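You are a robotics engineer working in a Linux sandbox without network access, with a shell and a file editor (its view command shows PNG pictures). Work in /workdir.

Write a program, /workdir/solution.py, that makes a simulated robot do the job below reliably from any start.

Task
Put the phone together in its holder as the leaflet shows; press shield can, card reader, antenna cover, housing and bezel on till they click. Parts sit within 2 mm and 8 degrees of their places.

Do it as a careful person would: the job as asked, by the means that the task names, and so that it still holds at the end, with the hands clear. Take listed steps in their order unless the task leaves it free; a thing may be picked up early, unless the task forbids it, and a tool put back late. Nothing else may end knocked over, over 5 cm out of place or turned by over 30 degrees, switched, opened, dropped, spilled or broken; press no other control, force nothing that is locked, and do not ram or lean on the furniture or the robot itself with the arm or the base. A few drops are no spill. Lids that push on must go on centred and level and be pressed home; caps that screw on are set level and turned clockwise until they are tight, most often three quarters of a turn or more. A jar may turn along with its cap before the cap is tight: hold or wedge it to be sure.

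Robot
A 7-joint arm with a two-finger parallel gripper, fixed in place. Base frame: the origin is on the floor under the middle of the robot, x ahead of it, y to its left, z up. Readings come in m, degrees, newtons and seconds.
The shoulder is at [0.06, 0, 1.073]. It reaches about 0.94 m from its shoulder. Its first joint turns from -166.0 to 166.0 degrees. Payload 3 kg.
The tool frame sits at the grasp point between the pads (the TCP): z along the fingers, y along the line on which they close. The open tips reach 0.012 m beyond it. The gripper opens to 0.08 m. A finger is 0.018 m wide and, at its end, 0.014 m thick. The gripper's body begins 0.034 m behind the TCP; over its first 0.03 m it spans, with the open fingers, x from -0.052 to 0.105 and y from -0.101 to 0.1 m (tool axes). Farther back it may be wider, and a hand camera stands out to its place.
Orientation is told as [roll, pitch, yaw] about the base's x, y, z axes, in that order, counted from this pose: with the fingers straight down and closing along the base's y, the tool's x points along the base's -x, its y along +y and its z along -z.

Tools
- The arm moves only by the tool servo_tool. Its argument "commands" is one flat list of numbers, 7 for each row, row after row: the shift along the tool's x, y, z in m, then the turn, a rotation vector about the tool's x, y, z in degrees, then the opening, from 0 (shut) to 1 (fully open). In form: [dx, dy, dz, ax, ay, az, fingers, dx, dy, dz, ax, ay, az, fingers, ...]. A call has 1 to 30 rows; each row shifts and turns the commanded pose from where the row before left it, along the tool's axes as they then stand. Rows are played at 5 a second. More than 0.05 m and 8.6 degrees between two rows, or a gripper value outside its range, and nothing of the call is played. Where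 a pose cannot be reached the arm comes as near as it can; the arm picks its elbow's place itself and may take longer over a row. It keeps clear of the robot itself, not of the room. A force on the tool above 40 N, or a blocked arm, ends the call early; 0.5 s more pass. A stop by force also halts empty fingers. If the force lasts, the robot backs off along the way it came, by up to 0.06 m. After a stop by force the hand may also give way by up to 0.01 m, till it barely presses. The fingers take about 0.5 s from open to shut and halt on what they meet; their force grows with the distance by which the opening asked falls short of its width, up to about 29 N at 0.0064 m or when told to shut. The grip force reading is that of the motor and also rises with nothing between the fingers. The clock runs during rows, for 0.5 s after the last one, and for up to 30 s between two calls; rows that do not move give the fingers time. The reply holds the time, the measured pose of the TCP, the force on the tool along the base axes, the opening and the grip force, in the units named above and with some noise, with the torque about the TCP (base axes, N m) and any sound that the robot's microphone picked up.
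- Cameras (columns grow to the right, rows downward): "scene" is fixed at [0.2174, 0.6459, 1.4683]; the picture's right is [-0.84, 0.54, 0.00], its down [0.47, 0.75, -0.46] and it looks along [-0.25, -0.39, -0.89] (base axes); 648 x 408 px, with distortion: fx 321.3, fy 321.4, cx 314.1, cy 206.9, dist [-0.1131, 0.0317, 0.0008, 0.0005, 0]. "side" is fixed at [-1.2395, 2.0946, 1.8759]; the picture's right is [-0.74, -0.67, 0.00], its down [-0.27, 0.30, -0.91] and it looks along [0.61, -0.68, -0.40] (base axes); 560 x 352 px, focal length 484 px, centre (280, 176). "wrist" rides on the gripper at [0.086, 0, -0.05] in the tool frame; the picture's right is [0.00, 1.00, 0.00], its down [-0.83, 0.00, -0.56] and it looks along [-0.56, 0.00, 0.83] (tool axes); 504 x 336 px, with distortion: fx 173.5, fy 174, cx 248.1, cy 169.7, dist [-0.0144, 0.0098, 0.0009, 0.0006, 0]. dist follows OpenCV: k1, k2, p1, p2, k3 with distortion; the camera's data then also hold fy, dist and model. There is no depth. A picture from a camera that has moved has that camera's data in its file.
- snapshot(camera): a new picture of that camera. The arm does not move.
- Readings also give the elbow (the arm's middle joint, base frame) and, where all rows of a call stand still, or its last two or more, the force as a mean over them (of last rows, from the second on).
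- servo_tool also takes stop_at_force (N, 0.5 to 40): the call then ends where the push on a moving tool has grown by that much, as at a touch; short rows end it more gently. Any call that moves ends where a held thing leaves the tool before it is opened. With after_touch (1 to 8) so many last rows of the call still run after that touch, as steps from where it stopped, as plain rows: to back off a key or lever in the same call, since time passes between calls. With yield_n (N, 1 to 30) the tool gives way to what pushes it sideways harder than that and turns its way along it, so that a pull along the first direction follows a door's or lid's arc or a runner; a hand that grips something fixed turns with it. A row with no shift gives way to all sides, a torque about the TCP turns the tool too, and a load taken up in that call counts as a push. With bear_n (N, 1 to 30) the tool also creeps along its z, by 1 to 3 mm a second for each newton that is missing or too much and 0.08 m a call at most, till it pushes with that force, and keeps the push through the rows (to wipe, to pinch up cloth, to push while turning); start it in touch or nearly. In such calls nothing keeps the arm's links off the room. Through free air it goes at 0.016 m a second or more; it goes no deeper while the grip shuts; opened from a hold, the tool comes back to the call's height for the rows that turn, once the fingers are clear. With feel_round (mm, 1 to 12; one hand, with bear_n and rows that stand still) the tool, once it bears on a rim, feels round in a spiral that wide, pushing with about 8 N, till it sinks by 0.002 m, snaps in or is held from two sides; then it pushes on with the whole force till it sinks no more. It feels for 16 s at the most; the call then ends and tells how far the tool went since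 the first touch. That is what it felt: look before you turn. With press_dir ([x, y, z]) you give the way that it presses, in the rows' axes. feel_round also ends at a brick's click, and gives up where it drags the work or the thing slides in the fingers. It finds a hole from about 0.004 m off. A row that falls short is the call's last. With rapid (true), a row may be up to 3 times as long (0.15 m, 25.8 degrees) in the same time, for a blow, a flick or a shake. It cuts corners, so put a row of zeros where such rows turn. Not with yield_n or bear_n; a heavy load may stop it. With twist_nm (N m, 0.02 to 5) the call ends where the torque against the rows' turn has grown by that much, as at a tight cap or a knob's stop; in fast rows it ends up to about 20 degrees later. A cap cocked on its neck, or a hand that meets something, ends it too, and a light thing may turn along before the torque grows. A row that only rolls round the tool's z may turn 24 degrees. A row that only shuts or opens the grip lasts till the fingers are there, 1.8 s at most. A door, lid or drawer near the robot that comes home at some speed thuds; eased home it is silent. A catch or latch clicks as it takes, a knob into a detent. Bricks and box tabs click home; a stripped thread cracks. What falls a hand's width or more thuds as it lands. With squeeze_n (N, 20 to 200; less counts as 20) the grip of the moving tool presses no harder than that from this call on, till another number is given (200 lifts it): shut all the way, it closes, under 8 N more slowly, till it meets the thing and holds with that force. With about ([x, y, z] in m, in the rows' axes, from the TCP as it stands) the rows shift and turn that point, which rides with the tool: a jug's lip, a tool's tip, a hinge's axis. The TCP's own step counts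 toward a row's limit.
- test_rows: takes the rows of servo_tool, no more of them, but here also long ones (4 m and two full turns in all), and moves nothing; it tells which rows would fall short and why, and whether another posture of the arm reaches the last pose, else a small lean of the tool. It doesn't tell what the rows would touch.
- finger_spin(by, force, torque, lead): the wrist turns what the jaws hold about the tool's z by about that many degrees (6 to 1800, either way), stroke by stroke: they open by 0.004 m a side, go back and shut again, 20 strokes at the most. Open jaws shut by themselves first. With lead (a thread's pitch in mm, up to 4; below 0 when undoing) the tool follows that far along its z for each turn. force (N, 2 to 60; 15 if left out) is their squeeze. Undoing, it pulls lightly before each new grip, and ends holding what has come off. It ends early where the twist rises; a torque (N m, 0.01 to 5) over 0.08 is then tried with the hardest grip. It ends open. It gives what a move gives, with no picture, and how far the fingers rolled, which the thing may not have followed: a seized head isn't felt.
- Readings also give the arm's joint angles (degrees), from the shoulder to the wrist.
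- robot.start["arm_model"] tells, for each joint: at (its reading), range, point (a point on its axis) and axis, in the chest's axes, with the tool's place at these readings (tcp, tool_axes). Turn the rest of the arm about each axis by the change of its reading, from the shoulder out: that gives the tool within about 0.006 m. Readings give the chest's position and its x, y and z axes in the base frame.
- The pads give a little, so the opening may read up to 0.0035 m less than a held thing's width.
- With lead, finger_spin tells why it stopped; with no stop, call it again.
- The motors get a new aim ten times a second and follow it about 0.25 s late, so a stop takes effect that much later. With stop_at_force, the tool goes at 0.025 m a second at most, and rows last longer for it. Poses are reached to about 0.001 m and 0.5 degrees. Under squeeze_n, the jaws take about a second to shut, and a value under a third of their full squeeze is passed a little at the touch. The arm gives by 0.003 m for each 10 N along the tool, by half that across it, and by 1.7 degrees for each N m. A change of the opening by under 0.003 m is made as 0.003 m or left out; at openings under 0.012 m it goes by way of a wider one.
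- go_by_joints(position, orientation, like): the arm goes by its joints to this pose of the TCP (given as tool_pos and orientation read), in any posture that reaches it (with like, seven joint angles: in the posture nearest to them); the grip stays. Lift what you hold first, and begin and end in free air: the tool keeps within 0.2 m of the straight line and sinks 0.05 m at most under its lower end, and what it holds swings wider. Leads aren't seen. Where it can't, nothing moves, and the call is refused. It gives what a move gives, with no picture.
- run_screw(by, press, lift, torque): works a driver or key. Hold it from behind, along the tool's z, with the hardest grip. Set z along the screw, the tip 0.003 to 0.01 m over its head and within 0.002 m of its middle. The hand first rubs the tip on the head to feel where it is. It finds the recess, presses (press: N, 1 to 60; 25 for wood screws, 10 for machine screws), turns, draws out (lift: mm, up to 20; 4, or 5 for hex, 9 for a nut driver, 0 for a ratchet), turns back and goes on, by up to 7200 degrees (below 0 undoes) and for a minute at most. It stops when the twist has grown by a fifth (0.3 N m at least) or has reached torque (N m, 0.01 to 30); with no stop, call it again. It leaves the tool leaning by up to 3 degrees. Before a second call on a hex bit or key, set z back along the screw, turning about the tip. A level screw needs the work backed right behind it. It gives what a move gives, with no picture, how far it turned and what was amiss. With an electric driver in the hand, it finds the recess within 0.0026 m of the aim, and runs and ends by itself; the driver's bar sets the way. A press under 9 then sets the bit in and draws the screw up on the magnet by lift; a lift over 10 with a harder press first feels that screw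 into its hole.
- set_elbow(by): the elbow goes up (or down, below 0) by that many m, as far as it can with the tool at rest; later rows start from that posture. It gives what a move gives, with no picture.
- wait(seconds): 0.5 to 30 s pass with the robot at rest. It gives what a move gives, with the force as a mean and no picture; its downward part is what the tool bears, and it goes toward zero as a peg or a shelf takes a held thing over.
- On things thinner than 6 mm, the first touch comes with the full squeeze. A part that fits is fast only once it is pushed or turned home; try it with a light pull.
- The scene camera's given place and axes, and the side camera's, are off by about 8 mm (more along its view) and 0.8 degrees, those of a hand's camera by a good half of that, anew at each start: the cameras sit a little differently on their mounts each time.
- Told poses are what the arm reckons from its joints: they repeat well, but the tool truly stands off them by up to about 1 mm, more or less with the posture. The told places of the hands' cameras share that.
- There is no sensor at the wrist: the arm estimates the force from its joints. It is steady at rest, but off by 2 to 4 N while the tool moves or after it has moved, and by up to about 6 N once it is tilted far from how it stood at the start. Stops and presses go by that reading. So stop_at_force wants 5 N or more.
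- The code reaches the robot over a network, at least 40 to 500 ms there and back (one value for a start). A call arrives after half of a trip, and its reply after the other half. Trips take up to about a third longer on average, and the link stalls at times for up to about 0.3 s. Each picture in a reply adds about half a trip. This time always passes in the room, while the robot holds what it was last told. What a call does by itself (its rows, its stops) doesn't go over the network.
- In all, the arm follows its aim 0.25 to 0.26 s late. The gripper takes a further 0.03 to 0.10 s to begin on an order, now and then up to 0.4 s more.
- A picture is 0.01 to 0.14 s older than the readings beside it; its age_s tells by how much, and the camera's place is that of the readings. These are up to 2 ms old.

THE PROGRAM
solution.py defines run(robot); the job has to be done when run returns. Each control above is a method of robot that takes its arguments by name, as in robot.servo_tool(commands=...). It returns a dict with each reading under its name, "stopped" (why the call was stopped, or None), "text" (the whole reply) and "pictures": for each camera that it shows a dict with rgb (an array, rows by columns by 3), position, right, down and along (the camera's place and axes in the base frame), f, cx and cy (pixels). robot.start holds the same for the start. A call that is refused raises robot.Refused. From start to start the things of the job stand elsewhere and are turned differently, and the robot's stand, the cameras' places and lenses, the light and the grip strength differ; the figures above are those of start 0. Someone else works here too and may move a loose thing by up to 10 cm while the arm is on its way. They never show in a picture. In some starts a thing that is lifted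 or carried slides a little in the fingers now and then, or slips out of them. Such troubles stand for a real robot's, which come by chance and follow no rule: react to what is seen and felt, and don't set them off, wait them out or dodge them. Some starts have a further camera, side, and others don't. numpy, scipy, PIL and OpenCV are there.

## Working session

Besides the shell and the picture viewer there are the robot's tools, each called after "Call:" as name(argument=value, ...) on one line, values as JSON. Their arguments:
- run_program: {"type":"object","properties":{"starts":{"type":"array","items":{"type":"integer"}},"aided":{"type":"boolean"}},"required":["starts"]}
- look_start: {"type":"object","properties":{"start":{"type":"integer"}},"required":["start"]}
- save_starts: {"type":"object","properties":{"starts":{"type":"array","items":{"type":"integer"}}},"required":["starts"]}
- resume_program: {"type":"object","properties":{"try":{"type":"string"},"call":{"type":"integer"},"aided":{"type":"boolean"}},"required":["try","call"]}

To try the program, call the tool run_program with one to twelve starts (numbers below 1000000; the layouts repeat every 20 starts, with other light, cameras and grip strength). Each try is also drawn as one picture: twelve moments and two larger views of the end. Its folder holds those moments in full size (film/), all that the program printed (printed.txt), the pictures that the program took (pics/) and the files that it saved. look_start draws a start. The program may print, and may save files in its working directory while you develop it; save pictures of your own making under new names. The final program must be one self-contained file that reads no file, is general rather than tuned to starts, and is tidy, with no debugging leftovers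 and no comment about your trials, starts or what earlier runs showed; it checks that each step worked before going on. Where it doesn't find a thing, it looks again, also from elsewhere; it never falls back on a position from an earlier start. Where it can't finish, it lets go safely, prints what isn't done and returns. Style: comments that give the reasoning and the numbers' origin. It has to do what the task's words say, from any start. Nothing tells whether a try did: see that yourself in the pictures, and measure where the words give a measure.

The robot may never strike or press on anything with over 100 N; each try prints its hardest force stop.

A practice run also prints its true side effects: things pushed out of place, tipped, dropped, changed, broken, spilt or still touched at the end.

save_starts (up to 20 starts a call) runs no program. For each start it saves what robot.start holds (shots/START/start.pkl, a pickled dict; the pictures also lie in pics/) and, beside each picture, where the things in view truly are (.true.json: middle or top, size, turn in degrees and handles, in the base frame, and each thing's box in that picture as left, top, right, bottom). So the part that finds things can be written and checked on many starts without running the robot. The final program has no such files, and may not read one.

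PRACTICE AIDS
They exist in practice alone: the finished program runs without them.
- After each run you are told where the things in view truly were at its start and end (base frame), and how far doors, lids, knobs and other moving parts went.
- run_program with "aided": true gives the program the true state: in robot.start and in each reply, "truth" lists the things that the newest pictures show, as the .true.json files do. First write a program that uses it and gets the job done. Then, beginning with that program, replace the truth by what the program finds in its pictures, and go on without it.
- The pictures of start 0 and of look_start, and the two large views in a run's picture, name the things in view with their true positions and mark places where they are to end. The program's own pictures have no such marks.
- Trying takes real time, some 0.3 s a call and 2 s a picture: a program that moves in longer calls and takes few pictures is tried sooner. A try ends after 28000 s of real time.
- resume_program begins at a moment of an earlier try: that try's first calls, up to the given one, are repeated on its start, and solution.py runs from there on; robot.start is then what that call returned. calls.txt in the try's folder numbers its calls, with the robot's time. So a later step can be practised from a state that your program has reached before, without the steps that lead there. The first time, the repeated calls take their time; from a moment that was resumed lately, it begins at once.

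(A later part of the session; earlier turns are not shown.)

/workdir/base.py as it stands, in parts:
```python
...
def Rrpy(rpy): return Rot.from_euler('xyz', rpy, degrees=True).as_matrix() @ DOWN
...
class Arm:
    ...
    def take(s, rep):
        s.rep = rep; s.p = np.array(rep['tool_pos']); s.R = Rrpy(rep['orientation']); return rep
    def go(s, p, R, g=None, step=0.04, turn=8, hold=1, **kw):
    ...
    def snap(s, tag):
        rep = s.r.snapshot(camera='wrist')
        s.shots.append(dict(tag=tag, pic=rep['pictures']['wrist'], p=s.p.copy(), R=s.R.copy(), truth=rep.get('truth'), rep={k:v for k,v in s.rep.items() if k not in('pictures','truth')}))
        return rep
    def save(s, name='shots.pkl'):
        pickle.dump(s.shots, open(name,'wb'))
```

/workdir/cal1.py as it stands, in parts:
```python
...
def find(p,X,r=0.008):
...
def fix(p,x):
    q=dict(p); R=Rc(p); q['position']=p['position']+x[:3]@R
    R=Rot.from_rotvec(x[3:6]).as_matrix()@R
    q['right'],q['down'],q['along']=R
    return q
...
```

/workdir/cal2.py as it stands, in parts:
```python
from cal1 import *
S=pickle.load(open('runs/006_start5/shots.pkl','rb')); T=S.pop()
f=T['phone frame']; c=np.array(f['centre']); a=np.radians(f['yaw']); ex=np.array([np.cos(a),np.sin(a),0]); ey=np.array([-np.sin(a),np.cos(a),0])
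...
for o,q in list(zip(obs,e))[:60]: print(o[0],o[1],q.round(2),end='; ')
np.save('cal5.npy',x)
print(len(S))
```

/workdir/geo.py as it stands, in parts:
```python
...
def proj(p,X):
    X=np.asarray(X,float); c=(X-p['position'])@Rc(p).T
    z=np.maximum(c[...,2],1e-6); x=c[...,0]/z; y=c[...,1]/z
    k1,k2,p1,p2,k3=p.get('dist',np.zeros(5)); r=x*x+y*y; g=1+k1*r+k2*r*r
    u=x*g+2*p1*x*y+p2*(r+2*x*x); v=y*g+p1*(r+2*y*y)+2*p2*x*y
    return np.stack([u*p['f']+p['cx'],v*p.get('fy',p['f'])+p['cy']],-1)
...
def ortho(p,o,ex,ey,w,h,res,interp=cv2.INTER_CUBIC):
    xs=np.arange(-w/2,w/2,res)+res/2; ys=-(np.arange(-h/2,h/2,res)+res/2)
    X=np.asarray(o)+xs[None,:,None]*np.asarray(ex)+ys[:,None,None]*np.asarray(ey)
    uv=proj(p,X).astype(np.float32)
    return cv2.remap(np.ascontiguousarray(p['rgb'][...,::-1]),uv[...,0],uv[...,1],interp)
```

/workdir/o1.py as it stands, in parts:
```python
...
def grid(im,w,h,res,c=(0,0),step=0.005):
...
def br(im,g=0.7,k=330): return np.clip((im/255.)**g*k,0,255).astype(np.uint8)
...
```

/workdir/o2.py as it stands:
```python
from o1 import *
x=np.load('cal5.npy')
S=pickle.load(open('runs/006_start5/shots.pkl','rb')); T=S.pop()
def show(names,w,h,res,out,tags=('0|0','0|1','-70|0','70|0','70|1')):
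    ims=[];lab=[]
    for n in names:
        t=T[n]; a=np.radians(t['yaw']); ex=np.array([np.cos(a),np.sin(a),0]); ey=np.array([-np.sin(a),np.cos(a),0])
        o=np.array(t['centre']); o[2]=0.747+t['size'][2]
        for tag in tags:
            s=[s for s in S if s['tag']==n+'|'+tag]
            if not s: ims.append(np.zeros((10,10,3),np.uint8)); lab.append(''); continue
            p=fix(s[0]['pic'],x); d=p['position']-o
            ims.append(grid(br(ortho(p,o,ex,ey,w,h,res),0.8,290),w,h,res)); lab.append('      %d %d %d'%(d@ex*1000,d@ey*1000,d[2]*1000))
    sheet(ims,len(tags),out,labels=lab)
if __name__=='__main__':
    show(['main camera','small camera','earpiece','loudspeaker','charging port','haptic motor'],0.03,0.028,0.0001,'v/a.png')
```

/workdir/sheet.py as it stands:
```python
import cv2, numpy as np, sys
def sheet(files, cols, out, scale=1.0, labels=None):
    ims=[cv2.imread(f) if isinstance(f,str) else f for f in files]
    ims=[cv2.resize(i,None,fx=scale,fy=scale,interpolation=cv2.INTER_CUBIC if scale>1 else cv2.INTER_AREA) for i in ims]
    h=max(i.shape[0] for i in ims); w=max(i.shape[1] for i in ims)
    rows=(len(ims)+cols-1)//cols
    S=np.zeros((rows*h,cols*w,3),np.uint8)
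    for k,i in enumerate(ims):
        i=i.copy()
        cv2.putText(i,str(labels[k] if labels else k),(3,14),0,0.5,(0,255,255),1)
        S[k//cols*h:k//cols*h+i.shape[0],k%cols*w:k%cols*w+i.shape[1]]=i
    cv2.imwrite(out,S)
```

View /workdir/v/a.png

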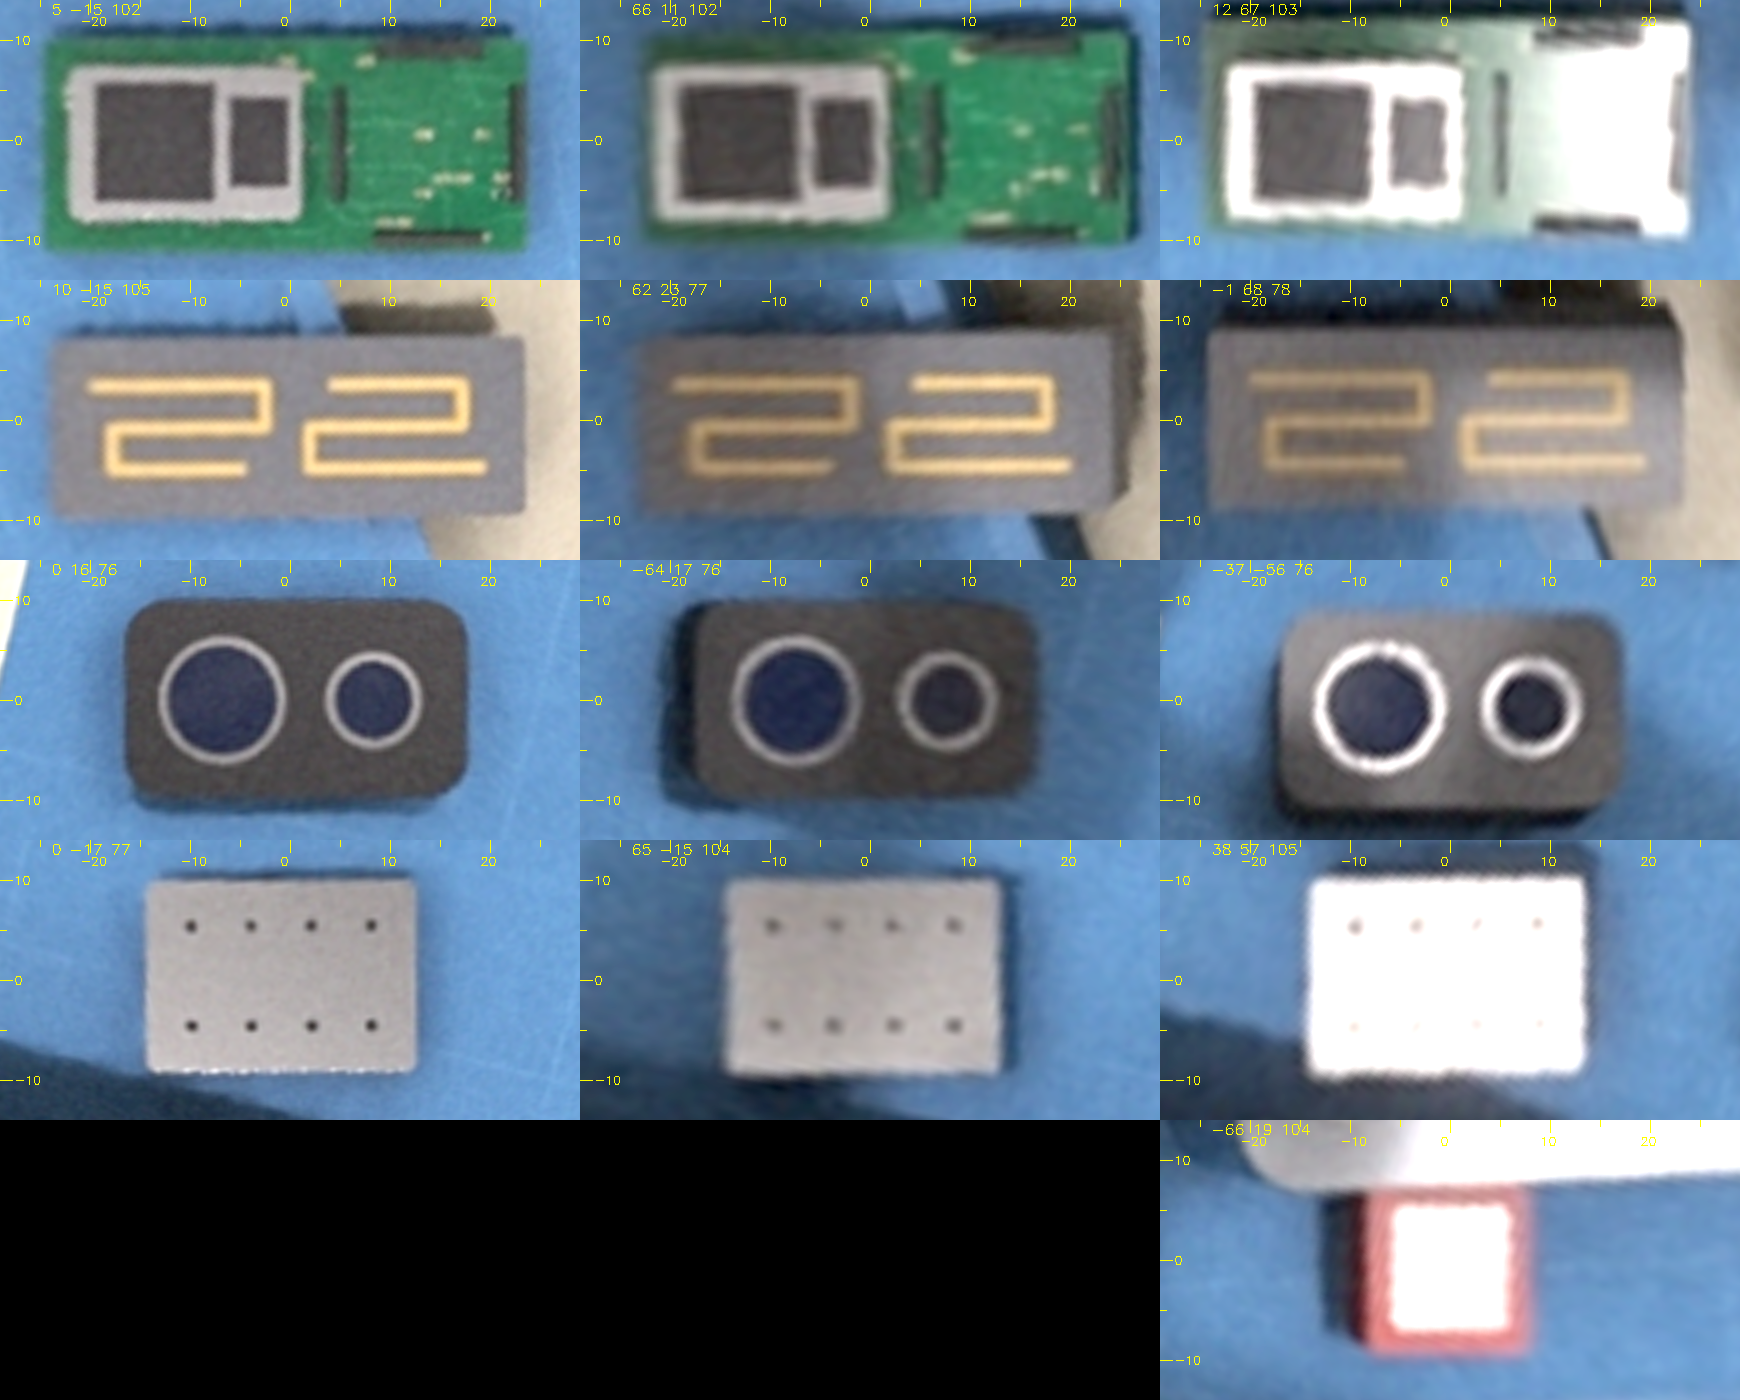

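```bash
cd /workdir; cat > ex4.py <<'E'
def run(robot):
    np.set_printoptions(suppress=True,linewidth=200)
    A = Arm(robot)
    c=np.array([0.357,0.612,0.774]); a=np.radians(-45); ex=np.array([np.cos(a),np.sin(a),0]); ey=np.array([-np.sin(a),np.cos(a),0])
    R=Rrpy([0,0,45]); p=c+ex*0.17+ey*0.04; p[2]=0.80
    A.go(p+[0,0,.1],R); A.go(p,R,hold=0)
    def rep(tag,snap=True):
        s=''
        if snap:
            pic=A.snap(tag)['pictures']['wrist']
            s=str((R.T@(pic['position']-p)*1000).round(2))+str(np.round(pic['along']@R,4))
        print(tag,(R.T@(A.p-p)*1000).round(2),A.rep['orientation'],A.rep['wrist_force'],A.rep['grip_width'],A.rep['finger_force'],A.rep['stopped'],A.rep['clock'],s)
    def raw(rows,**k): A.take(robot.servo_tool(commands=[float(x) for r in rows for x in r],**k))
    rep('arrive')
    for i in range(4): raw([[0]*6+[1]]); rep('zero')
    for i in range(3): A.take(robot.wait(seconds=0.5)); rep('wait')
    for d in [.2,.2,.2,.2,-.2,-.2,-.2,-.2,.5,.5,-.5,-.5,2,-2]:
        raw([[d/1000,0,0,0,0,0,1],[0]*6+[1]]); rep(f'dx {d}')
    for d in [.3,.3,-.3,-.3]:
        raw([[0,d/1000,d/1000,0,0,d,1],[0]*6+[1]]); rep(f'dyz {d}')
    for g in [0.5,0.25,0.2,0.19,0.1,0]:
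        raw([[0]*6+[g]]*2); rep(f'g {g}')
    A.g=0
    for k in range(2):
        A.go([p[0],p[1],0.766],R); rep('low',False)
        raw([[0,0,0.0005,0,0,0,0]]*24,stop_at_force=5); rep('touch',False); print(A.rep['text'])
        raw([[0]*7]*3); rep('still',False)
        for i in range(5):
            raw([[0,0,0.0005,0,0,0,0]]+[[0]*7]*3); rep('push',False)
        for i in range(8):
            raw([[0,0,-0.0005,0,0,0,0]]+[[0]*7]*3); rep('back',False)
    A.go(p+[0,0,.1],R)
    A.save()
E
cat base.py ex4.py > solution.py
```

```text
(no output)
```

Call:
run_program(starts=[5])

```text
start 5: the program ran to its end; ended at 89 s after 98 calls; force stops 0; side effects: none; picture: runs/007_start5/film.png
truly, at the start (base frame, m): main camera middle [0.453, 0.527, 0.751], turned -128.0 degrees; small camera middle [0.507, 0.469, 0.751], turned 39.0 degrees; earpiece middle [0.556, 0.567, 0.75], turned 27.0 degrees; loudspeaker middle [0.501, 0.536, 0.75], turned 90.0 degrees; charging port middle [0.388, 0.48, 0.749], turned -151.0 degrees; haptic motor middle [0.425, 0.487, 0.75], turned 27.0 degrees; main board middle [0.288, 0.664, 0.75], turned -144.0 degrees; pouch battery middle [0.328, 0.725, 0.751], turned -45.0 degrees; shield can middle [0.359, 0.511, 0.749], turned -121.0 degrees; card reader middle [0.442, 0.666, 0.749], turned 132.0 degrees; antenna cover middle [0.158, 0.654, 0.749], turned -156.0 degrees; back housing middle [0.226, 0.742, 0.754], turned -45.0 degrees; camera bezel middle [0.435, 0.441, 0.75], turned 59.0 degrees; phone frame middle [0.357, 0.612, 0.774], turned -45.0 degrees; work tray middle [0.357, 0.612, 0.756], turned -45.0 degrees
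truly, at the end (base frame, m): main camera middle [0.453, 0.528, 0.751], turned -128.0 degrees; small camera middle [0.507, 0.469, 0.751], turned 39.0 degrees; earpiece middle [0.556, 0.567, 0.75], turned 27.0 degrees; loudspeaker middle [0.443, 0.609, 0.75], turned 68.0 degrees; charging port middle [0.388, 0.48, 0.749], turned -151.0 degrees; haptic motor middle [0.425, 0.487, 0.75], turned 28.0 degrees; main board middle [0.288, 0.664, 0.75], turned -144.0 degrees; pouch battery middle [0.328, 0.726, 0.751], turned -45.0 degrees; shield can middle [0.359, 0.511, 0.749], turned -121.0 degrees; card reader middle [0.442, 0.666, 0.749], turned 132.0 degrees; antenna cover middle [0.158, 0.654, 0.749], turned -156.0 degrees; back housing middle [0.226, 0.742, 0.754], turned -45.0 degrees; camera bezel middle [0.435, 0.441, 0.75], turned 59.0 degrees; phone frame middle [0.357, 0.612, 0.774], turned -45.0 degrees; work tray middle [0.357, 0.612, 0.756], turned -45.0 degrees; phone leaflet middle [0.465, 0.876, 0.873], turned -50.0 degrees
ne 54.8 
back [-0.02  0.15 40.9 ] [0.0, -0.1, 44.9] [-0.2, -1.1, 3.9] 0.0 26.5 None 56.2 
back [-0.02  0.15 40.9 ] [0.0, -0.1, 44.9] [-0.2, -1.1, 3.8] 0.0 26.8 None 57.6 
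back [ 0.12  0.15 40.9 ] [0.0, -0.1, 44.9] [0.0, -0.8, 1.0] 0.0 26.6 None 59.0 
back [ 0.05  0.08 40.9 ] [0.0, -0.1, 44.9] [0.0, -0.9, 1.1] 0.0 27.0 None 60.4 
back [-0.02  0.15 39.9 ] [0.0, -0.1, 44.9] [-0.2, -0.7, 1.6] 0.0 26.5 None 61.8 
back [-0.02  0.15 39.9 ] [0.0, -0.1, 44.9] [-0.2, -0.7, 1.6] 0.0 26.4 None 63.1 
low [ 0.05 -0.2  33.4 ] [0.0, -0.1, 44.9] [-0.1, -1.4, 1.1] 0.0 26.5 None 64.1 
touch [ 0.19 -0.06 40.7 ] [0.0, -0.1, 44.9] [-0.5, -1.4, 2.4] 0.0 26.2 stopped in row 19: the force on the tool changed by as much as was asked; the commanded pose now lies on the row's line, as far along as the tool got 68.6 
clock: 68.6
tool_pos: [0.5054, 0.5199, 0.7593]
orientation: [0.0, -0.1, 44.9]
wrist_force: [-0.5, -1.4, 2.4]
moment: [0.03, -0.13, -0.03]
grip_width: 0.0
finger_force: 26.2
joint angles: [46.3, 49.5, 3.5, 92.3, -4.2, 38.3, 7.0]
elbow: [0.259, 0.2161, 1.216]
joints allow a turn about the tool's z of: [140.0, -240.0]
chest position: [-0.0001, -0.0, 1.073]
chest axes: [[1.0, 0.0, 0.0], [0.0, 1.0, 0.0], [0.0, 0.0, 1.0]]
stopped in row 19: the force on the tool changed by as much as was asked; the commanded pose now lies on the row's line, as far along as the tool got
still [ 0.19 -0.06 40.7 ] [0.0, -0.1, 44.9] [-0.5, -1.3, 2.1] 0.0 25.7 None 69.8 
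push [ 0.12 -0.13 40.7 ] [0.0, -0.1, 44.9] [-0.7, -1.6, 4.6] 0.0 26.4 None 71.2 
push [ 0.12 -0.13 40.7 ] [0.0, -0.1, 44.9] [-0.7, -1.6, 4.8] 0.0 26.8 None 72.5 
push [ 0.12 -0.13 40.7 ] [0.0, 0.0, 44.9] [-1.5, -2.6, 6.5] 0.0 26.0 None 73.9 
push [ 0.12 -0.13 40.8 ] [0.0, 0.0, 44.9] [-1.5, -2.4, 6.7] 0.0 26.3 None 75.3 
push [ 0.12 -0.13 40.8 ] [0.0, 0.0, 44.9] [-2.0, -3.1, 8.5] 0.0 26.6 None 76.7 
back [ 0.12 -0.13 40.8 ] [0.0, 0.0, 44.9] [-1.6, -2.4, 6.6] 0.0 26.4 None 78.1 
back [ 0.12 -0.13 40.8 ] [0.0, 0.0, 44.9] [-1.4, -2.5, 6.7] 0.0 26.1 None 79.5 
back [ 0.12 -0.13 40.7 ] [0.0, -0.1, 44.9] [-0.9, -1.6, 4.9] 0.0 26.5 None 80.9 
back [ 0.12 -0.13 40.7 ] [0.0, -0.1, 44.9] [-0.9, -1.7, 4.8] 0.0 26.7 None 82.3 
back [ 0.19 -0.06 40.7 ] [0.0, -0.1, 44.9] [-0.7, -1.3, 2.1] 0.0 26.5 None 83.7 
back [ 0.05 -0.06 40.7 ] [0.0, -0.1, 44.9] [-0.6, -1.3, 1.9] 0.0 26.2 None 85.1 
back [ 0.05 -0.06 39.8 ] [0.0, -0.1, 44.9] [-0.8, -1.8, 1.5] 0.0 26.8 None 86.5 
back [ 0.12 -0.13 39.8 ] [0.0, -0.1, 44.9] [-0.6, -1.7, 1.4] 0.0 25.7 None 87.8
```

```bash
cd /workdir; head -36 runs/007_start5/printed.txt | cut -c1-190
```

```text
arrive [-1.44  0.15 -1.2 ] [0.0, 0.0, 45.1] [-0.7, -0.2, -0.4] 0.0799 0.0 None 3.2 [ 83.91  -0.06 -50.5 ][-0.5595 -0.0013  0.8288]
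zero [-1.01  0.01 -0.7 ] [0.0, 0.1, 45.1] [-1.1, -0.6, -0.7] 0.0799 0.0 None 4.1 [ 83.98  -0.13 -50.5 ][-0.5602 -0.0013  0.8283]
zero [-1.01  0.01 -0.7 ] [0.0, 0.1, 45.1] [-1.1, -0.6, -0.7] 0.0799 0.0 None 5.0 [ 83.98  -0.13 -50.5 ][-0.5601 -0.0013  0.8284]
zero [-0.94  0.08 -0.7 ] [0.0, 0.1, 45.1] [-1.1, -0.7, -0.7] 0.0799 0.0 None 6.0 [ 83.98  -0.13 -50.5 ][-0.5601 -0.0013  0.8284]
zero [-0.94 -0.06 -0.7 ] [0.0, 0.1, 45.1] [-1.1, -0.8, -0.7] 0.0799 0.0 None 6.9 [ 83.98  -0.13 -50.5 ][-0.5601 -0.0013  0.8284]
wait [-0.94 -0.06 -0.7 ] [0.0, 0.1, 45.1] [-1.0, -0.7, -0.9] 0.0799 0.1 None 8.1 [ 83.98  -0.13 -50.5 ][-0.5601 -0.0013  0.8283]
wait [-0.94 -0.06 -0.7 ] [0.0, 0.1, 45.1] [-1.0, -0.8, -0.8] 0.0799 0.1 None 9.4 [ 83.98  -0.13 -50.5 ][-0.5601 -0.0013  0.8284]
wait [-1.01  0.01 -0.7 ] [0.0, 0.1, 45.1] [-1.0, -0.6, -0.7] 0.0799 0.0 None 10.6 [ 83.98  -0.13 -50.5 ][-0.5602 -0.0013  0.8283]
dx 0.2 [-0.94 -0.06 -0.7 ] [0.0, 0.1, 45.1] [-0.9, -0.7, -0.7] 0.0799 0.1 None 11.8 [ 83.98  -0.13 -50.5 ][-0.5601 -0.0013  0.8284]
dx 0.2 [-0.87  0.01 -0.7 ] [0.0, 0.1, 45.1] [-1.1, -0.7, -0.8] 0.0799 0.0 None 12.9 [ 83.98  -0.13 -50.5 ][-0.5601 -0.0013  0.8284]
dx 0.2 [-0.94  0.08 -0.7 ] [0.0, 0.1, 45.1] [-1.1, -0.7, -0.7] 0.0799 0.1 None 14.0 [ 83.98  -0.13 -50.5 ][-0.5601 -0.0013  0.8283]
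dx 0.2 [-0.94  0.08 -0.7 ] [0.0, 0.1, 45.1] [-1.0, -0.7, -0.7] 0.0799 0.0 None 15.2 [ 83.98  -0.13 -50.5 ][-0.5601 -0.0013  0.8284]
dx -0.2 [-0.94  0.08 -0.7 ] [0.0, 0.1, 45.1] [-1.0, -0.8, -0.7] 0.0799 0.1 None 16.3 [ 83.98  -0.13 -50.5 ][-0.5601 -0.0013  0.8284]
dx -0.2 [-1.01  0.01 -0.7 ] [0.0, 0.1, 45.1] [-1.0, -0.6, -0.8] 0.0799 0.0 None 17.4 [ 83.98  -0.13 -50.5 ][-0.5602 -0.0013  0.8283]
dx -0.2 [-0.94 -0.06 -0.7 ] [0.0, 0.1, 45.1] [-0.9, -0.7, -0.7] 0.0799 0.0 None 18.6 [ 83.98  -0.13 -50.5 ][-0.5601 -0.0013  0.8284]
dx -0.2 [-0.94 -0.06 -0.7 ] [0.0, 0.1, 45.1] [-1.0, -0.6, -0.6] 0.0799 0.0 None 19.7 [ 83.98  -0.13 -50.5 ][-0.5601 -0.0013  0.8283]
dx 0.5 [-0.94  0.08 -0.7 ] [0.0, 0.1, 45.1] [-0.9, -0.8, -0.8] 0.0799 0.1 None 20.8 [ 83.98  -0.13 -50.5 ][-0.5601 -0.0013  0.8283]
dx 0.5 [ 0.05 -0.2  -0.9 ] [0.0, 0.0, 45.1] [-0.7, -0.7, -1.0] 0.0799 0.0 None 21.9 [ 84.83  -0.7  -50.8 ][-0.5601 -0.0011  0.8284]
dx -0.5 [-0.8   0.08 -0.6 ] [0.0, 0.1, 45.1] [-0.6, -0.9, -0.5] 0.0799 0.1 None 23.1 [ 84.19  -0.2  -50.5 ][-0.5599 -0.0008  0.8286]
dx -0.5 [-0.87  0.01 -0.8 ] [0.0, 0.1, 45.1] [-0.6, -1.0, -0.5] 0.0799 0.1 None 24.2 [ 84.12  -0.27 -50.6 ][-0.5601 -0.0008  0.8284]
dx 2 [ 0.61 -0.2  -0.6 ] [0.0, 0.0, 45.1] [-0.3, -0.9, -0.8] 0.0799 0.1 None 25.3 [ 85.61  -0.62 -50.4 ][-0.5604 -0.0011  0.8283]
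dx -2 [-1.08  0.37 -0.5 ] [0.0, 0.1, 45.1] [0.7, -0.8, -1.3] 0.0799 0.2 None 26.4 [ 83.63   0.08 -50.4 ][-0.5596 -0.0011  0.8287]
dyz 0.3 [-1.15  0.15 -0.8 ] [0.1, -0.4, 44.5] [0.7, 0.0, -1.7] 0.0799 0.1 None 27.6 [ 84.05   0.51 -49.9 ][-0.5673 -0.0039  0.8235]
dyz 0.3 [-1.08  0.22 -0.6 ] [0.1, -0.4, 44.6] [0.7, 0.2, -1.6] 0.0799 0.0 None 28.7 [ 84.19   0.51 -49.8 ][-0.567  -0.0038  0.8237]
dyz -0.3 [-1.08  0.22 -0.6 ] [0.1, -0.4, 44.6] [0.7, 0.1, -1.6] 0.0799 0.1 None 29.8 [ 84.19   0.51 -49.9 ][-0.567  -0.0038  0.8237]
dyz -0.3 [-1.01  0.15 -0.7 ] [0.0, -0.1, 44.9] [0.4, 0.1, -0.9] 0.0799 0.2 None 31.0 [ 83.91  -0.06 -50.5 ][-0.5624 -0.0016  0.8268]
g 0.5 [-1.01  0.15 -0.8 ] [0.0, -0.1, 44.9] [0.6, 0.0, -0.9] 0.04 0.0 None 32.3 [ 83.91  -0.06 -50.5 ][-0.5626 -0.0016  0.8268]
g 0.25 [-1.08  0.08 -0.8 ] [0.0, -0.1, 44.9] [0.3, 0.0, -0.8] 0.02 0.1 None 33.8 [ 83.91  -0.06 -50.5 ][-0.5626 -0.0016  0.8268]
g 0.2 [-1.01  0.15 -0.8 ] [0.0, -0.1, 44.9] [0.4, 0.1, -0.9] 0.016 0.1 None 34.9 [ 83.84   0.01 -50.5 ][-0.5625 -0.0015  0.8268]
g 0.19 [-1.08  0.08 -0.8 ] [0.0, -0.1, 44.9] [0.4, 0.1, -0.9] 0.016 0.0 None 36.0 [ 83.91  -0.06 -50.5 ][-0.5625 -0.0015  0.8268]
g 0.1 [-1.08  0.08 -0.8 ] [0.0, -0.1, 44.9] [0.4, 0.0, -0.8] 0.0079 0.0 None 37.2 [ 83.91  -0.06 -50.5 ][-0.5626 -0.0016  0.8268]
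g 0 [-1.08  0.08 -0.8 ] [0.0, -0.1, 44.9] [0.4, 0.1, -0.9] 0.0 26.6 None 38.5 [ 83.91  -0.06 -50.5 ][-0.5625 -0.0015  0.8268]
low [ 0.54 -0.27 33.9 ] [0.0, -0.1, 44.9] [0.8, 0.2, 1.1] 0.0 26.4 None 39.7 
touch [ 0.12  0.15 40.9 ] [0.0, -0.1, 44.9] [0.1, -0.7, 1.3] 0.0 26.8 stopped in row 18: the force on the tool changed by as much as was asked; the commanded pose now lies on the row's line,
clock: 43.9
tool_pos: [0.5053, 0.5201, 0.7591]
```

```bash
cd /workdir; python3 -c "
from o2 import *
def best(n,w,h,res,k=1,rot=0,dz=0):
    t=T[n]; a=np.radians(t['yaw']+rot); ex=np.array([np.cos(a),np.sin(a),0]); ey=np.array([-np.sin(a),np.cos(a),0])
    o=np.array(t['centre']); o[2]=0.747+t['size'][2]-0.001+dz
    L=[]
    for s in S:
        p=fix(s['pic'],x); uv=proj(p,o+np.array([ex*w/2*i+ey*h/2*j for i in(-.9,.9) for j in(-.9,.9)]))
        if uv.min()>0 and uv[:,0].max()<503 and uv[:,1].max()<225: L.append((np.linalg.norm(p['position']-o),p))
    L.sort(key=lambda q:q[0])
    return [grid(br(ortho(p,o,ex,ey,w,h,res),0.8,290),w,h,res) for d,p in L[:k]]
a=best('back housing',0.14,0.068,0.0001,1,90)[0]
b=best('pouch battery',0.056,0.058,0.0001)[0]
c=best('earpiece',0.028,0.028,0.0001,2)+best('card reader',0.028,0.028,0.0001,2)
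M=np.zeros((1270,1410,3),np.uint8); M[:a.shape[0],:a.shape[1]]=a; M[685:685+b.shape[0],:b.shape[1]]=b
for i,q in enumerate(c): M[685+i//2*290:685+i//2*290+q.shape[0],600+i%2*290:600+i%2*290+q.shape[1]]=q
cv2.imwrite('v/a.png',M)
"
```

```text
(no output)
```

View /workdir/v/a.png

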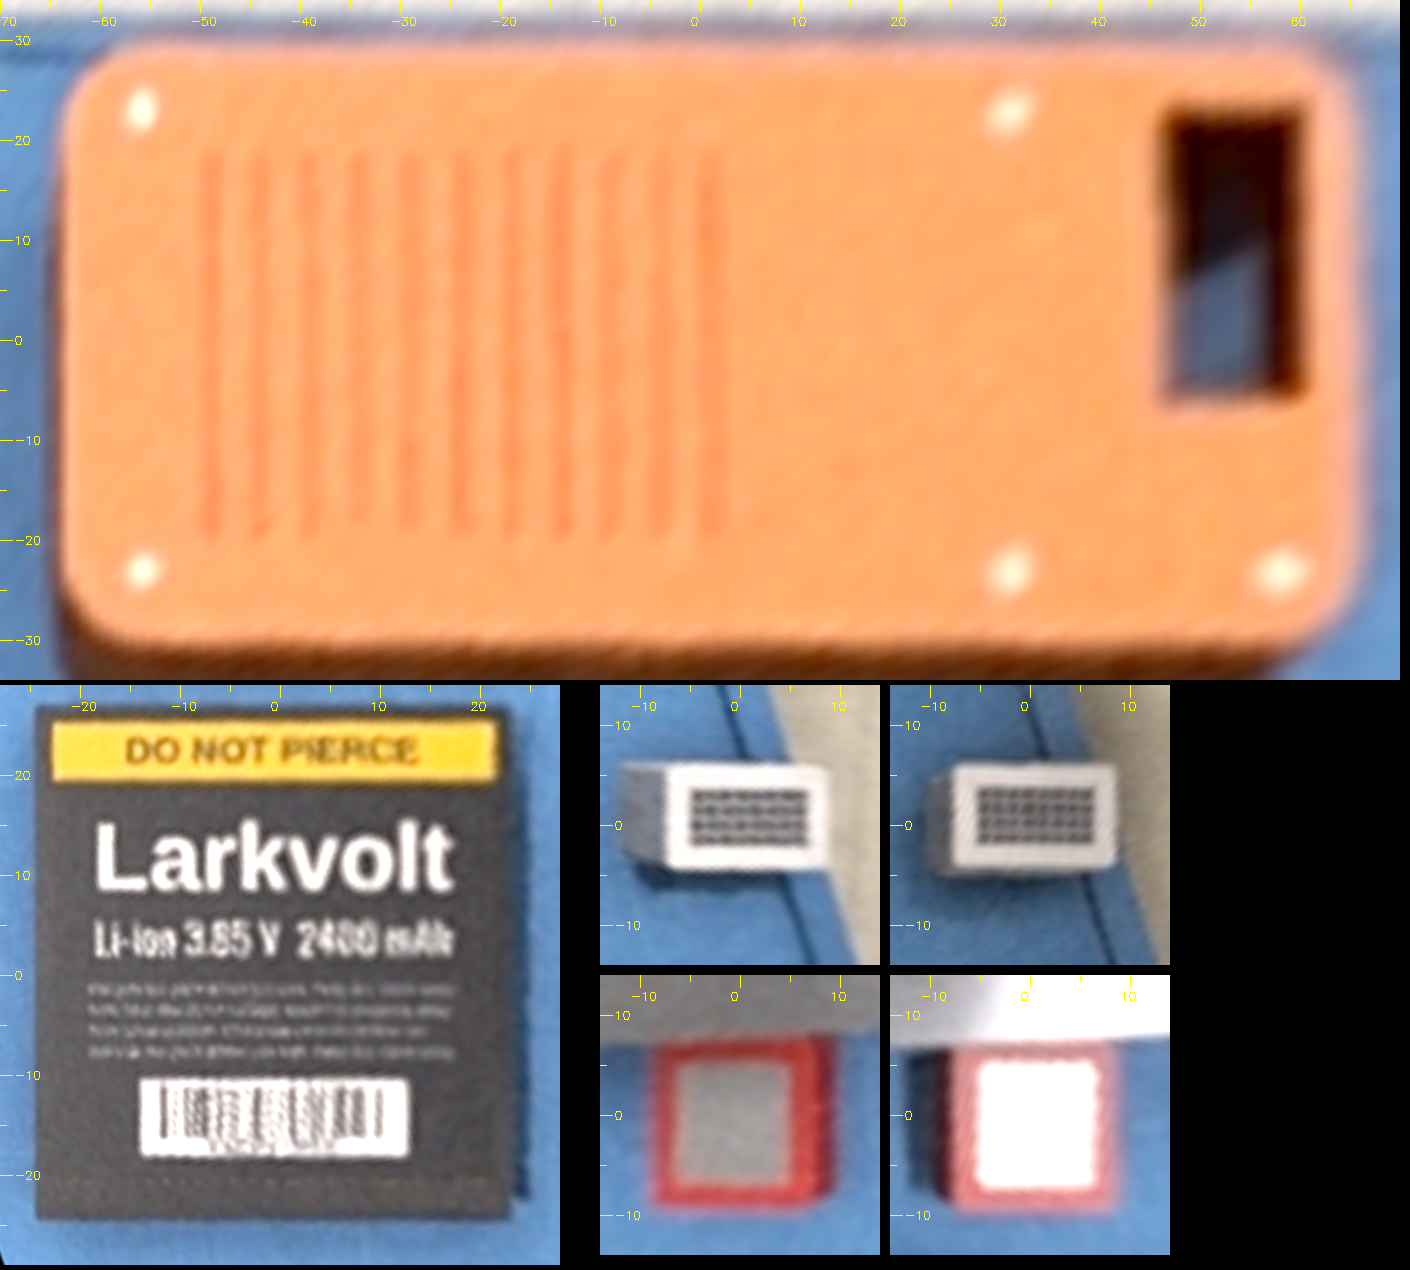

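```bash
cd /workdir; cat > vis0.py <<'E'
import numpy as np, cv2
from scipy.spatial.transform import Rotation as Rot
MM=1e-3
def rot_z(deg):
    c,s=np.cos(np.radians(deg)),np.sin(np.radians(deg)); return np.array([[c,-s,0],[s,c,0],[0,0,1.]])
class View:
    def __init__(s,pic,mount=np.zeros(6)):
        s.pic=pic; s.rgb=pic['rgb'].astype(np.float32)
        sm=cv2.GaussianBlur(s.rgb,(0,0),0.6)
        s.gx=cv2.Scharr(sm,-1,1,0)/32; s.gy=cv2.Scharr(sm,-1,0,1)/32
        s.remount(mount)
    def remount(s,m):
        R=np.array([s.pic['right'],s.pic['down'],s.pic['along']],float)
        s.pos=s.pic['position']+m[:3]@R; s.R=Rot.from_rotvec(m[3:]).as_matrix()@R
    def project(s,X):
        p=s.pic; c=(X-s.pos)@s.R.T
        z=np.maximum(c[...,2],1e-4); x=c[...,0]/z; y=c[...,1]/z
        k1,k2,p1,p2,k3=p.get('dist',np.zeros(5)); r=x*x+y*y; g=1+k1*r+k2*r*r
        return np.stack([(x*g+2*p1*x*y+p2*(r+2*x*x))*p['f']+p['cx'],(y*g+p1*(r+2*y*y)+2*p2*x*y)*p.get('fy',p['f'])+p['cy']],-1)
def samp(im,uv):
    q=uv.reshape(-1,uv.shape[-2]*uv.shape[-3],2).astype(np.float32)
    return cv2.remap(im,q,None,cv2.INTER_CUBIC).reshape(uv.shape[:-1]+(-1,))
def edges(shapes,L=3.0):
    P=[];T=[]; k=(np.arange(4)+.5)/4
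    for sh in shapes:
        kind,cx,cy,w,h,z=sh[:6]
        if kind=='o':
            n=8; a=2*np.pi*(np.arange(n)[:,None]+k)/n
            P+=list(np.stack([cx+w/2*np.cos(a),cy+w/2*np.sin(a),z+0*a],-1)); T+=list(np.stack([-np.sin(a),np.cos(a),0*a],-1))
        else:
            m=sh[6] if len(sh)>6 else 0.6
            for (tx,ty),ln,off in(((1,0),w,h),((0,1),h,w),((-1,0),w,h),((0,-1),h,w)):
                ln=ln-2*m
                if ln<2: continue
                n=sh[7][abs(ty)] if len(sh)>7 else max(1,round(ln/L)); u=((np.arange(n)[:,None]+k)/n-.5)*ln
                P+=list(np.stack([cx+tx*u+ty*off/2,cy+ty*u-tx*off/2,z+0*u],-1)); T+=list(np.broadcast_to([tx,ty,0],(n,4,3)))
    return np.array(P)*MM,np.array(T,float)
def place(P,poses):
    poses=np.atleast_2d(poses); a=np.radians(poses[:,3])[:,None,None]; c,s=np.cos(a),np.sin(a)
    return np.stack([c*P[...,0]-s*P[...,1],s*P[...,0]+c*P[...,1],P[...,2]+0*a],-1)+poses[:,None,None,:3]
def contrast(v,E,poses,ref):
    P,T=E; uv=v.project(place(P,poses)); t=v.project(place(P+T*1e-4,ref))-v.project(place(P,ref)); t/=np.linalg.norm(t,axis=-1,keepdims=True)
    g=samp(v.gx,uv)*t[...,1:]-samp(v.gy,uv)*t[...,:1]
    return np.linalg.norm(g.mean(-2),axis=-1)
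def score(vs,E,poses,ref): return sum(np.log1p(contrast(v,E,poses,ref)/4).mean(-1) for v in vs)/len(vs)
def fit(vs,E,pose,step,n=7):
    import itertools
    pose=np.array(pose,float); step=np.array(step,float)
    G=np.array(list(itertools.product(*[(-2,-1,0,1,2) if s else (0,) for s in step])))
    for i in range(n):
        c=pose+G*step; sc=score(vs,E,c,pose); pose=c[sc.argmax()]; step=step*0.5
    return pose,sc.max()
E
cat > refine.py <<'E'
from vis0 import *
import pickle
from scipy.optimize import least_squares, minimize
from cal1 import find,fix,proj
S=pickle.load(open('runs/006_start5/shots.pkl','rb')); T=S.pop()
x=np.load('cal5.npy'); P=x[6:].reshape(4,3)
obs=[(i,j,find(fix(s['pic'],x),P[j],0.004)) for i,s in enumerate(S) for j in range(4) if np.linalg.norm(P[j]-s['pic']['position'])<0.16]
obs=[o for o in obs if o[2] is not None and o[2][1]<225]
x=least_squares(lambda x:np.concatenate([proj(fix(S[i]['pic'],x),x[6+3*j:9+3*j])-uv for i,j,uv in obs]+[(x[8::3]-0.775)*1e5]),x,loss='soft_l1',f_scale=0.5,x_scale=1e-3).x
print(x[:6]*1000)
V=[View(s['pic'],x[:6]) for s in S]
M={'main camera':[('r',0,0,14,14,6.5),('o',0,0,10.2,0,8)],
'small camera':[('r',0,0,11,11,6),('o',0,0,7.8,0,8)],
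'earpiece':[('r',0,0,16,10,5.5),('r',0,0,11.6,5.6,5.5)],
'loudspeaker':[('r',0,0,19.6,17.6,5.5),('r',0,0,15,12,5.5)],
'charging port':[('r',0,0,12,18,4),('r',0,-5,9,8,5),('r',0,5,7.2,3.2,4)],
'haptic motor':[('r',0,0,9,18,5.5),('r',0,0,5.2,12,5.5)],
'main board':[('r',0,0,49,21.5,3.5),('r',-10,0,23.4,15.6,6,1.5),('r',-13,0,11.8,11.8,6),('r',-2.6,0,5.8,8.8,6)],
'pouch battery':[('r',0,0,47.6,51.6,7.5),('r',0,21.3,44.6,6,7.5),('r',0,-15.3,27,7.6,7.5)],
'shield can':[('r',0,0,27,19,4)],
'card reader':[('r',0,0,16,17,4),('r',0,0,11.5,12.6,4)],
'antenna cover':[('r',0,0,47.6,18,4),('r',-10.8,4.2,18.4,1.4,4),('r',10.8,-4.2,18.4,1.4,4),('r',-10.9,-4.2,14,1.4,4),('r',10.9,4.2,14,1.4,4)],
'back housing':[('r',0,0,60,130,14,10),('r',-8.5,52.5,29.5,14.3,14)],
'camera bezel':[('r',0,0,34.6,19.6,6,4),('o',-7.3,0,13,0,6),('o',-7.3,0,10.8,0,6),('o',7.7,0,9.6,0,6),('o',7.7,0,7.6,0,6)]}
for n,sh in M.items():
    t=T[n]; pose=np.array([*t['centre'][:2],0.747,t['yaw']]); E=edges(sh)
    vs=[]
    for v in V:
        uv=v.project(place(E[0],pose)); d=np.linalg.norm(v.pos-pose[:3])
        if uv.min()>3 and uv[...,0].max()<500 and uv[...,1].max()<222 and d<0.19: vs.append((d,v))
    vs=[v for d,v in sorted(vs,key=lambda q:q[0])[:12]]
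    sh=[list(s) for s in sh]
    for it in range(2):
        E=edges(sh)
        pose,sc=fit(vs,E,pose,[.0007,.0007,0,1])
        for s in sh:
            if s[0]=='r':
                if len(s)<7: s.append(0.6)
                if len(s)<8: s.append((max(1,round(s[3]/3)),max(1,round(s[4]/3))))
            f=lambda q:-score(vs,edges([[s[0],*q,*s[6:]]]),pose,pose)[0]
            q0=np.array(s[1:6],float)
            r=minimize(f,q0,method='Nelder-Mead',options=dict(initial_simplex=np.vstack([q0,q0+np.eye(5)*.4]),xatol=.02,fatol=1e-3)); s[1:6]=r.x
    print(n,len(vs),((pose[:2]-t['centre'][:2])*1000).round(1),round(pose[3]-t['yaw'],1),round(sc,2))
    for s in sh: print('    ',s[0],np.round(s[1:6],2))
E
time python3 refine.py
```

```text
[ 0.44108382  2.73958883 -1.41370094 -3.30306698 -4.06703953 -2.19400521]
main camera 12 [0.  1.5] -0.2 2.34
     r [-8.000e-02  1.000e-02  1.407e+01  1.422e+01  6.590e+00]
     o [-0.08  0.04 10.83  0.22  7.54]
small camera 12 [0.6 0.9] 0.2 2.1
     r [-0.09  0.09 11.13 11.27  6.72]
     o [-0.06  0.04  8.34  0.01  7.77]
earpiece 7 [1.1 1.8] -0.1 2.92
     r [-1.39 -0.32 16.14 10.26  6.93]
     r [-1.28 -0.3  11.64  5.71  6.91]
loudspeaker 12 [0.4 1.2] -0.2 2.16
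     r [-0.29  0.38 20.04 18.09  6.37]
     r [-0.26  0.32 15.4  12.39  6.47]
charging port 12 [0.8 1.3] -1.1 2.03
     r [ 0.48 -0.25 10.24 18.48  4.02]
     r [ 0.29 -4.88  9.09  8.19  6.02]
     r [0.11 5.27 4.79 3.19 5.96]
haptic motor 12 [0.6 1.3] 0.6 2.41
     r [-0.1  -0.04  9.13 18.19  6.29]
     r [-0.07 -0.09  5.17 12.18  6.42]
main board 11 [-0.  1.] -0.4 2.28
     r [-0.51 -0.37 50.15 22.05  3.17]
     r [-9.9   0.32 23.57 15.61  6.98]
     r [-13.01   0.36  11.86  11.87   7.15]
     r [-2.5   0.43  5.73  8.96  7.12]
pouch battery 11 [0.6 1.4] -0.0 2.44
     r [ 0.07 -0.25 48.06 51.95  8.22]
     r [1.000e-02 2.098e+01 4.412e+01 5.910e+00 8.370e+00]
     r [  0.07 -15.75  26.7    7.81   8.43]
shield can 12 [0.7 0.5] 0.2 2.89
     r [ 0.14  0.12 27.16 19.2   5.34]
card reader 8 [1.3 1. ] 0.9 1.53
     r [-0.03  0.41 16.04 16.86  4.94]
     r [ 0.15  1.06 10.98 11.7   5.9 ]Traceback (most recent call last):
  File "/workdir/refine.py", line 42, in <module>
    r=minimize(f,q0,method='Nelder-Mead',options=dict(initial_simplex=np.vstack([q0,q0+np.eye(5)*.4]),xatol=.02,fatol=1e-3)); s[1:6]=r.x
    res = _minimize_neldermead(fun, x0, args, callback, bounds=bounds,
                               **options)
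    fxr = func(xr)
    fx = function(np.copy(x), *(wrapper_args + args))
  File "/workdir/refine.py", line 40, in <lambda>
    f=lambda q:-score(vs,edges([[s[0],*q,*s[6:]]]),pose,pose)[0]
                ~~~~~^^^^^^^^^^^^^^^^^^^^^^^^^^^^^^^^^^^^^^^^
  File "/workdir/vis0.py", line 45, in score
    def score(vs,E,poses,ref): return sum(np.log1p(contrast(v,E,poses,ref)/4).mean(-1) for v in vs)/len(vs)
                                      ~~~^^^^^^^^^^^^^^^^^^^^^^^^^^^^^^^^^^^^^^^^^^^^^^^^^^^^^^^^^^
  File "/workdir/vis0.py", line 45, in <genexpr>
    def score(vs,E,poses,ref): return sum(np.log1p(contrast(v,E,poses,ref)/4).mean(-1) for v in vs)/len(vs)
                                                   ~~~~~~~~^^^^^^^^^^^^^^^
  File "/workdir/vis0.py", line 42, in contrast
    P,T=E; uv=v.project(place(P,poses)); t=v.project(place(P+T*1e-4,ref))-v.project(place(P,ref)); t/=np.linalg.norm(t,axis=-1,keepdims=True)
                        ~~~~~^^^^^^^^^
  File "/workdir/vis0.py", line 40, in place
    return np.stack([c*P[...,0]-s*P[...,1],s*P[...,0]+c*P[...,1],P[...,2]+0*a],-1)+poses[:,None,None,:3]
                       ~^^^^^^^
IndexError: index 0 is out of bounds for axis 0 with size 0

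real	0m16.007s
user	0m15.437s
sys	0m0.620s
```

```bash
cd /workdir; python3 -c "
from o1 import *
S=pickle.load(open('runs/007_start5/shots.pkl','rb'))
ims=[br(s['pic']['rgb'][200:336,170:330,::-1],0.55,330) for s in S if s['tag'] in('g 0.5','g 0.2','g 0')]
sheet(ims,3,'v/a.png',4)
"
cat > ex5.py <<'E'
def run(robot):
    np.set_printoptions(suppress=True,linewidth=200)
    A = Arm(robot)
    T={t['name']:t for t in robot.start['truth']}
    c=np.array([0.357,0.612,0.774]); a=np.radians(-45); ex=np.array([np.cos(a),np.sin(a),0]); ey=np.array([-np.sin(a),np.cos(a),0])
    def raw(rows,**k): A.take(robot.servo_tool(commands=[float(x) for r in rows for x in r],**k))
    def touch(tag,X,z,yaw=45):
        R=Rrpy([0,0,yaw])
        A.go([A.p[0],A.p[1],0.82],A.R,0,hold=0); A.go([X[0],X[1],0.82],R,0,hold=0); A.go([X[0],X[1],z+0.012+0.006],R,0)
        raw([[0,0,0.0005,0,0,0,0]]*26,stop_at_force=5)
        print(tag,round((A.p[2]-0.012)*1000,1),A.rep['wrist_force'],bool(A.rep['stopped']))
    F=lambda x,y:c+ex*x/1000+ey*y/1000
    touch('mat',F(-70,0),0.747); touch('mat',F(70,40),0.747)
    touch('deck',F(0,-9),0.774); touch('rib19',F(0,19),0.776);touch('rib-37',F(0,-37),0.776);touch('rib top row',F(0,52),0.776)
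    touch('rib side',F(18,-9),0.776);touch('rib side board',F(18,31),0.776); touch('post',F(25,-48),0.783); touch('clamp',F(0,78),0.772); touch('clamp',F(46,0),0.772,135);touch('plate',F(46,60),0.765)
    for n in ['main camera','small camera','charging port','haptic motor','loudspeaker','camera bezel','earpiece','pouch battery','back housing','antenna cover','main board']:
        A.go([A.p[0],A.p[1],0.84],A.R,0,hold=0); A.go([*T[n]['centre'][:2],0.84],Rrpy([0,0,45]),0)
        for t in A.snap(n)['truth']: T[t['name']]=t
        t=T[n]; X=np.array(t['centre']); e=np.array([np.cos(np.radians(t['yaw'])),np.sin(np.radians(t['yaw'])),0])
        if n=='main board':
            touch(n,X-e*0.01,0.753,t['yaw']+180); touch(n+' ribs',X+e*0.018,0.753,t['yaw']+180)
        else: touch(n,X,t['foot_top_z'][1])
    A.go([A.p[0],A.p[1],0.9],A.R)
E
cat base.py ex5.py > solution.py
```

```text
(no output)
```

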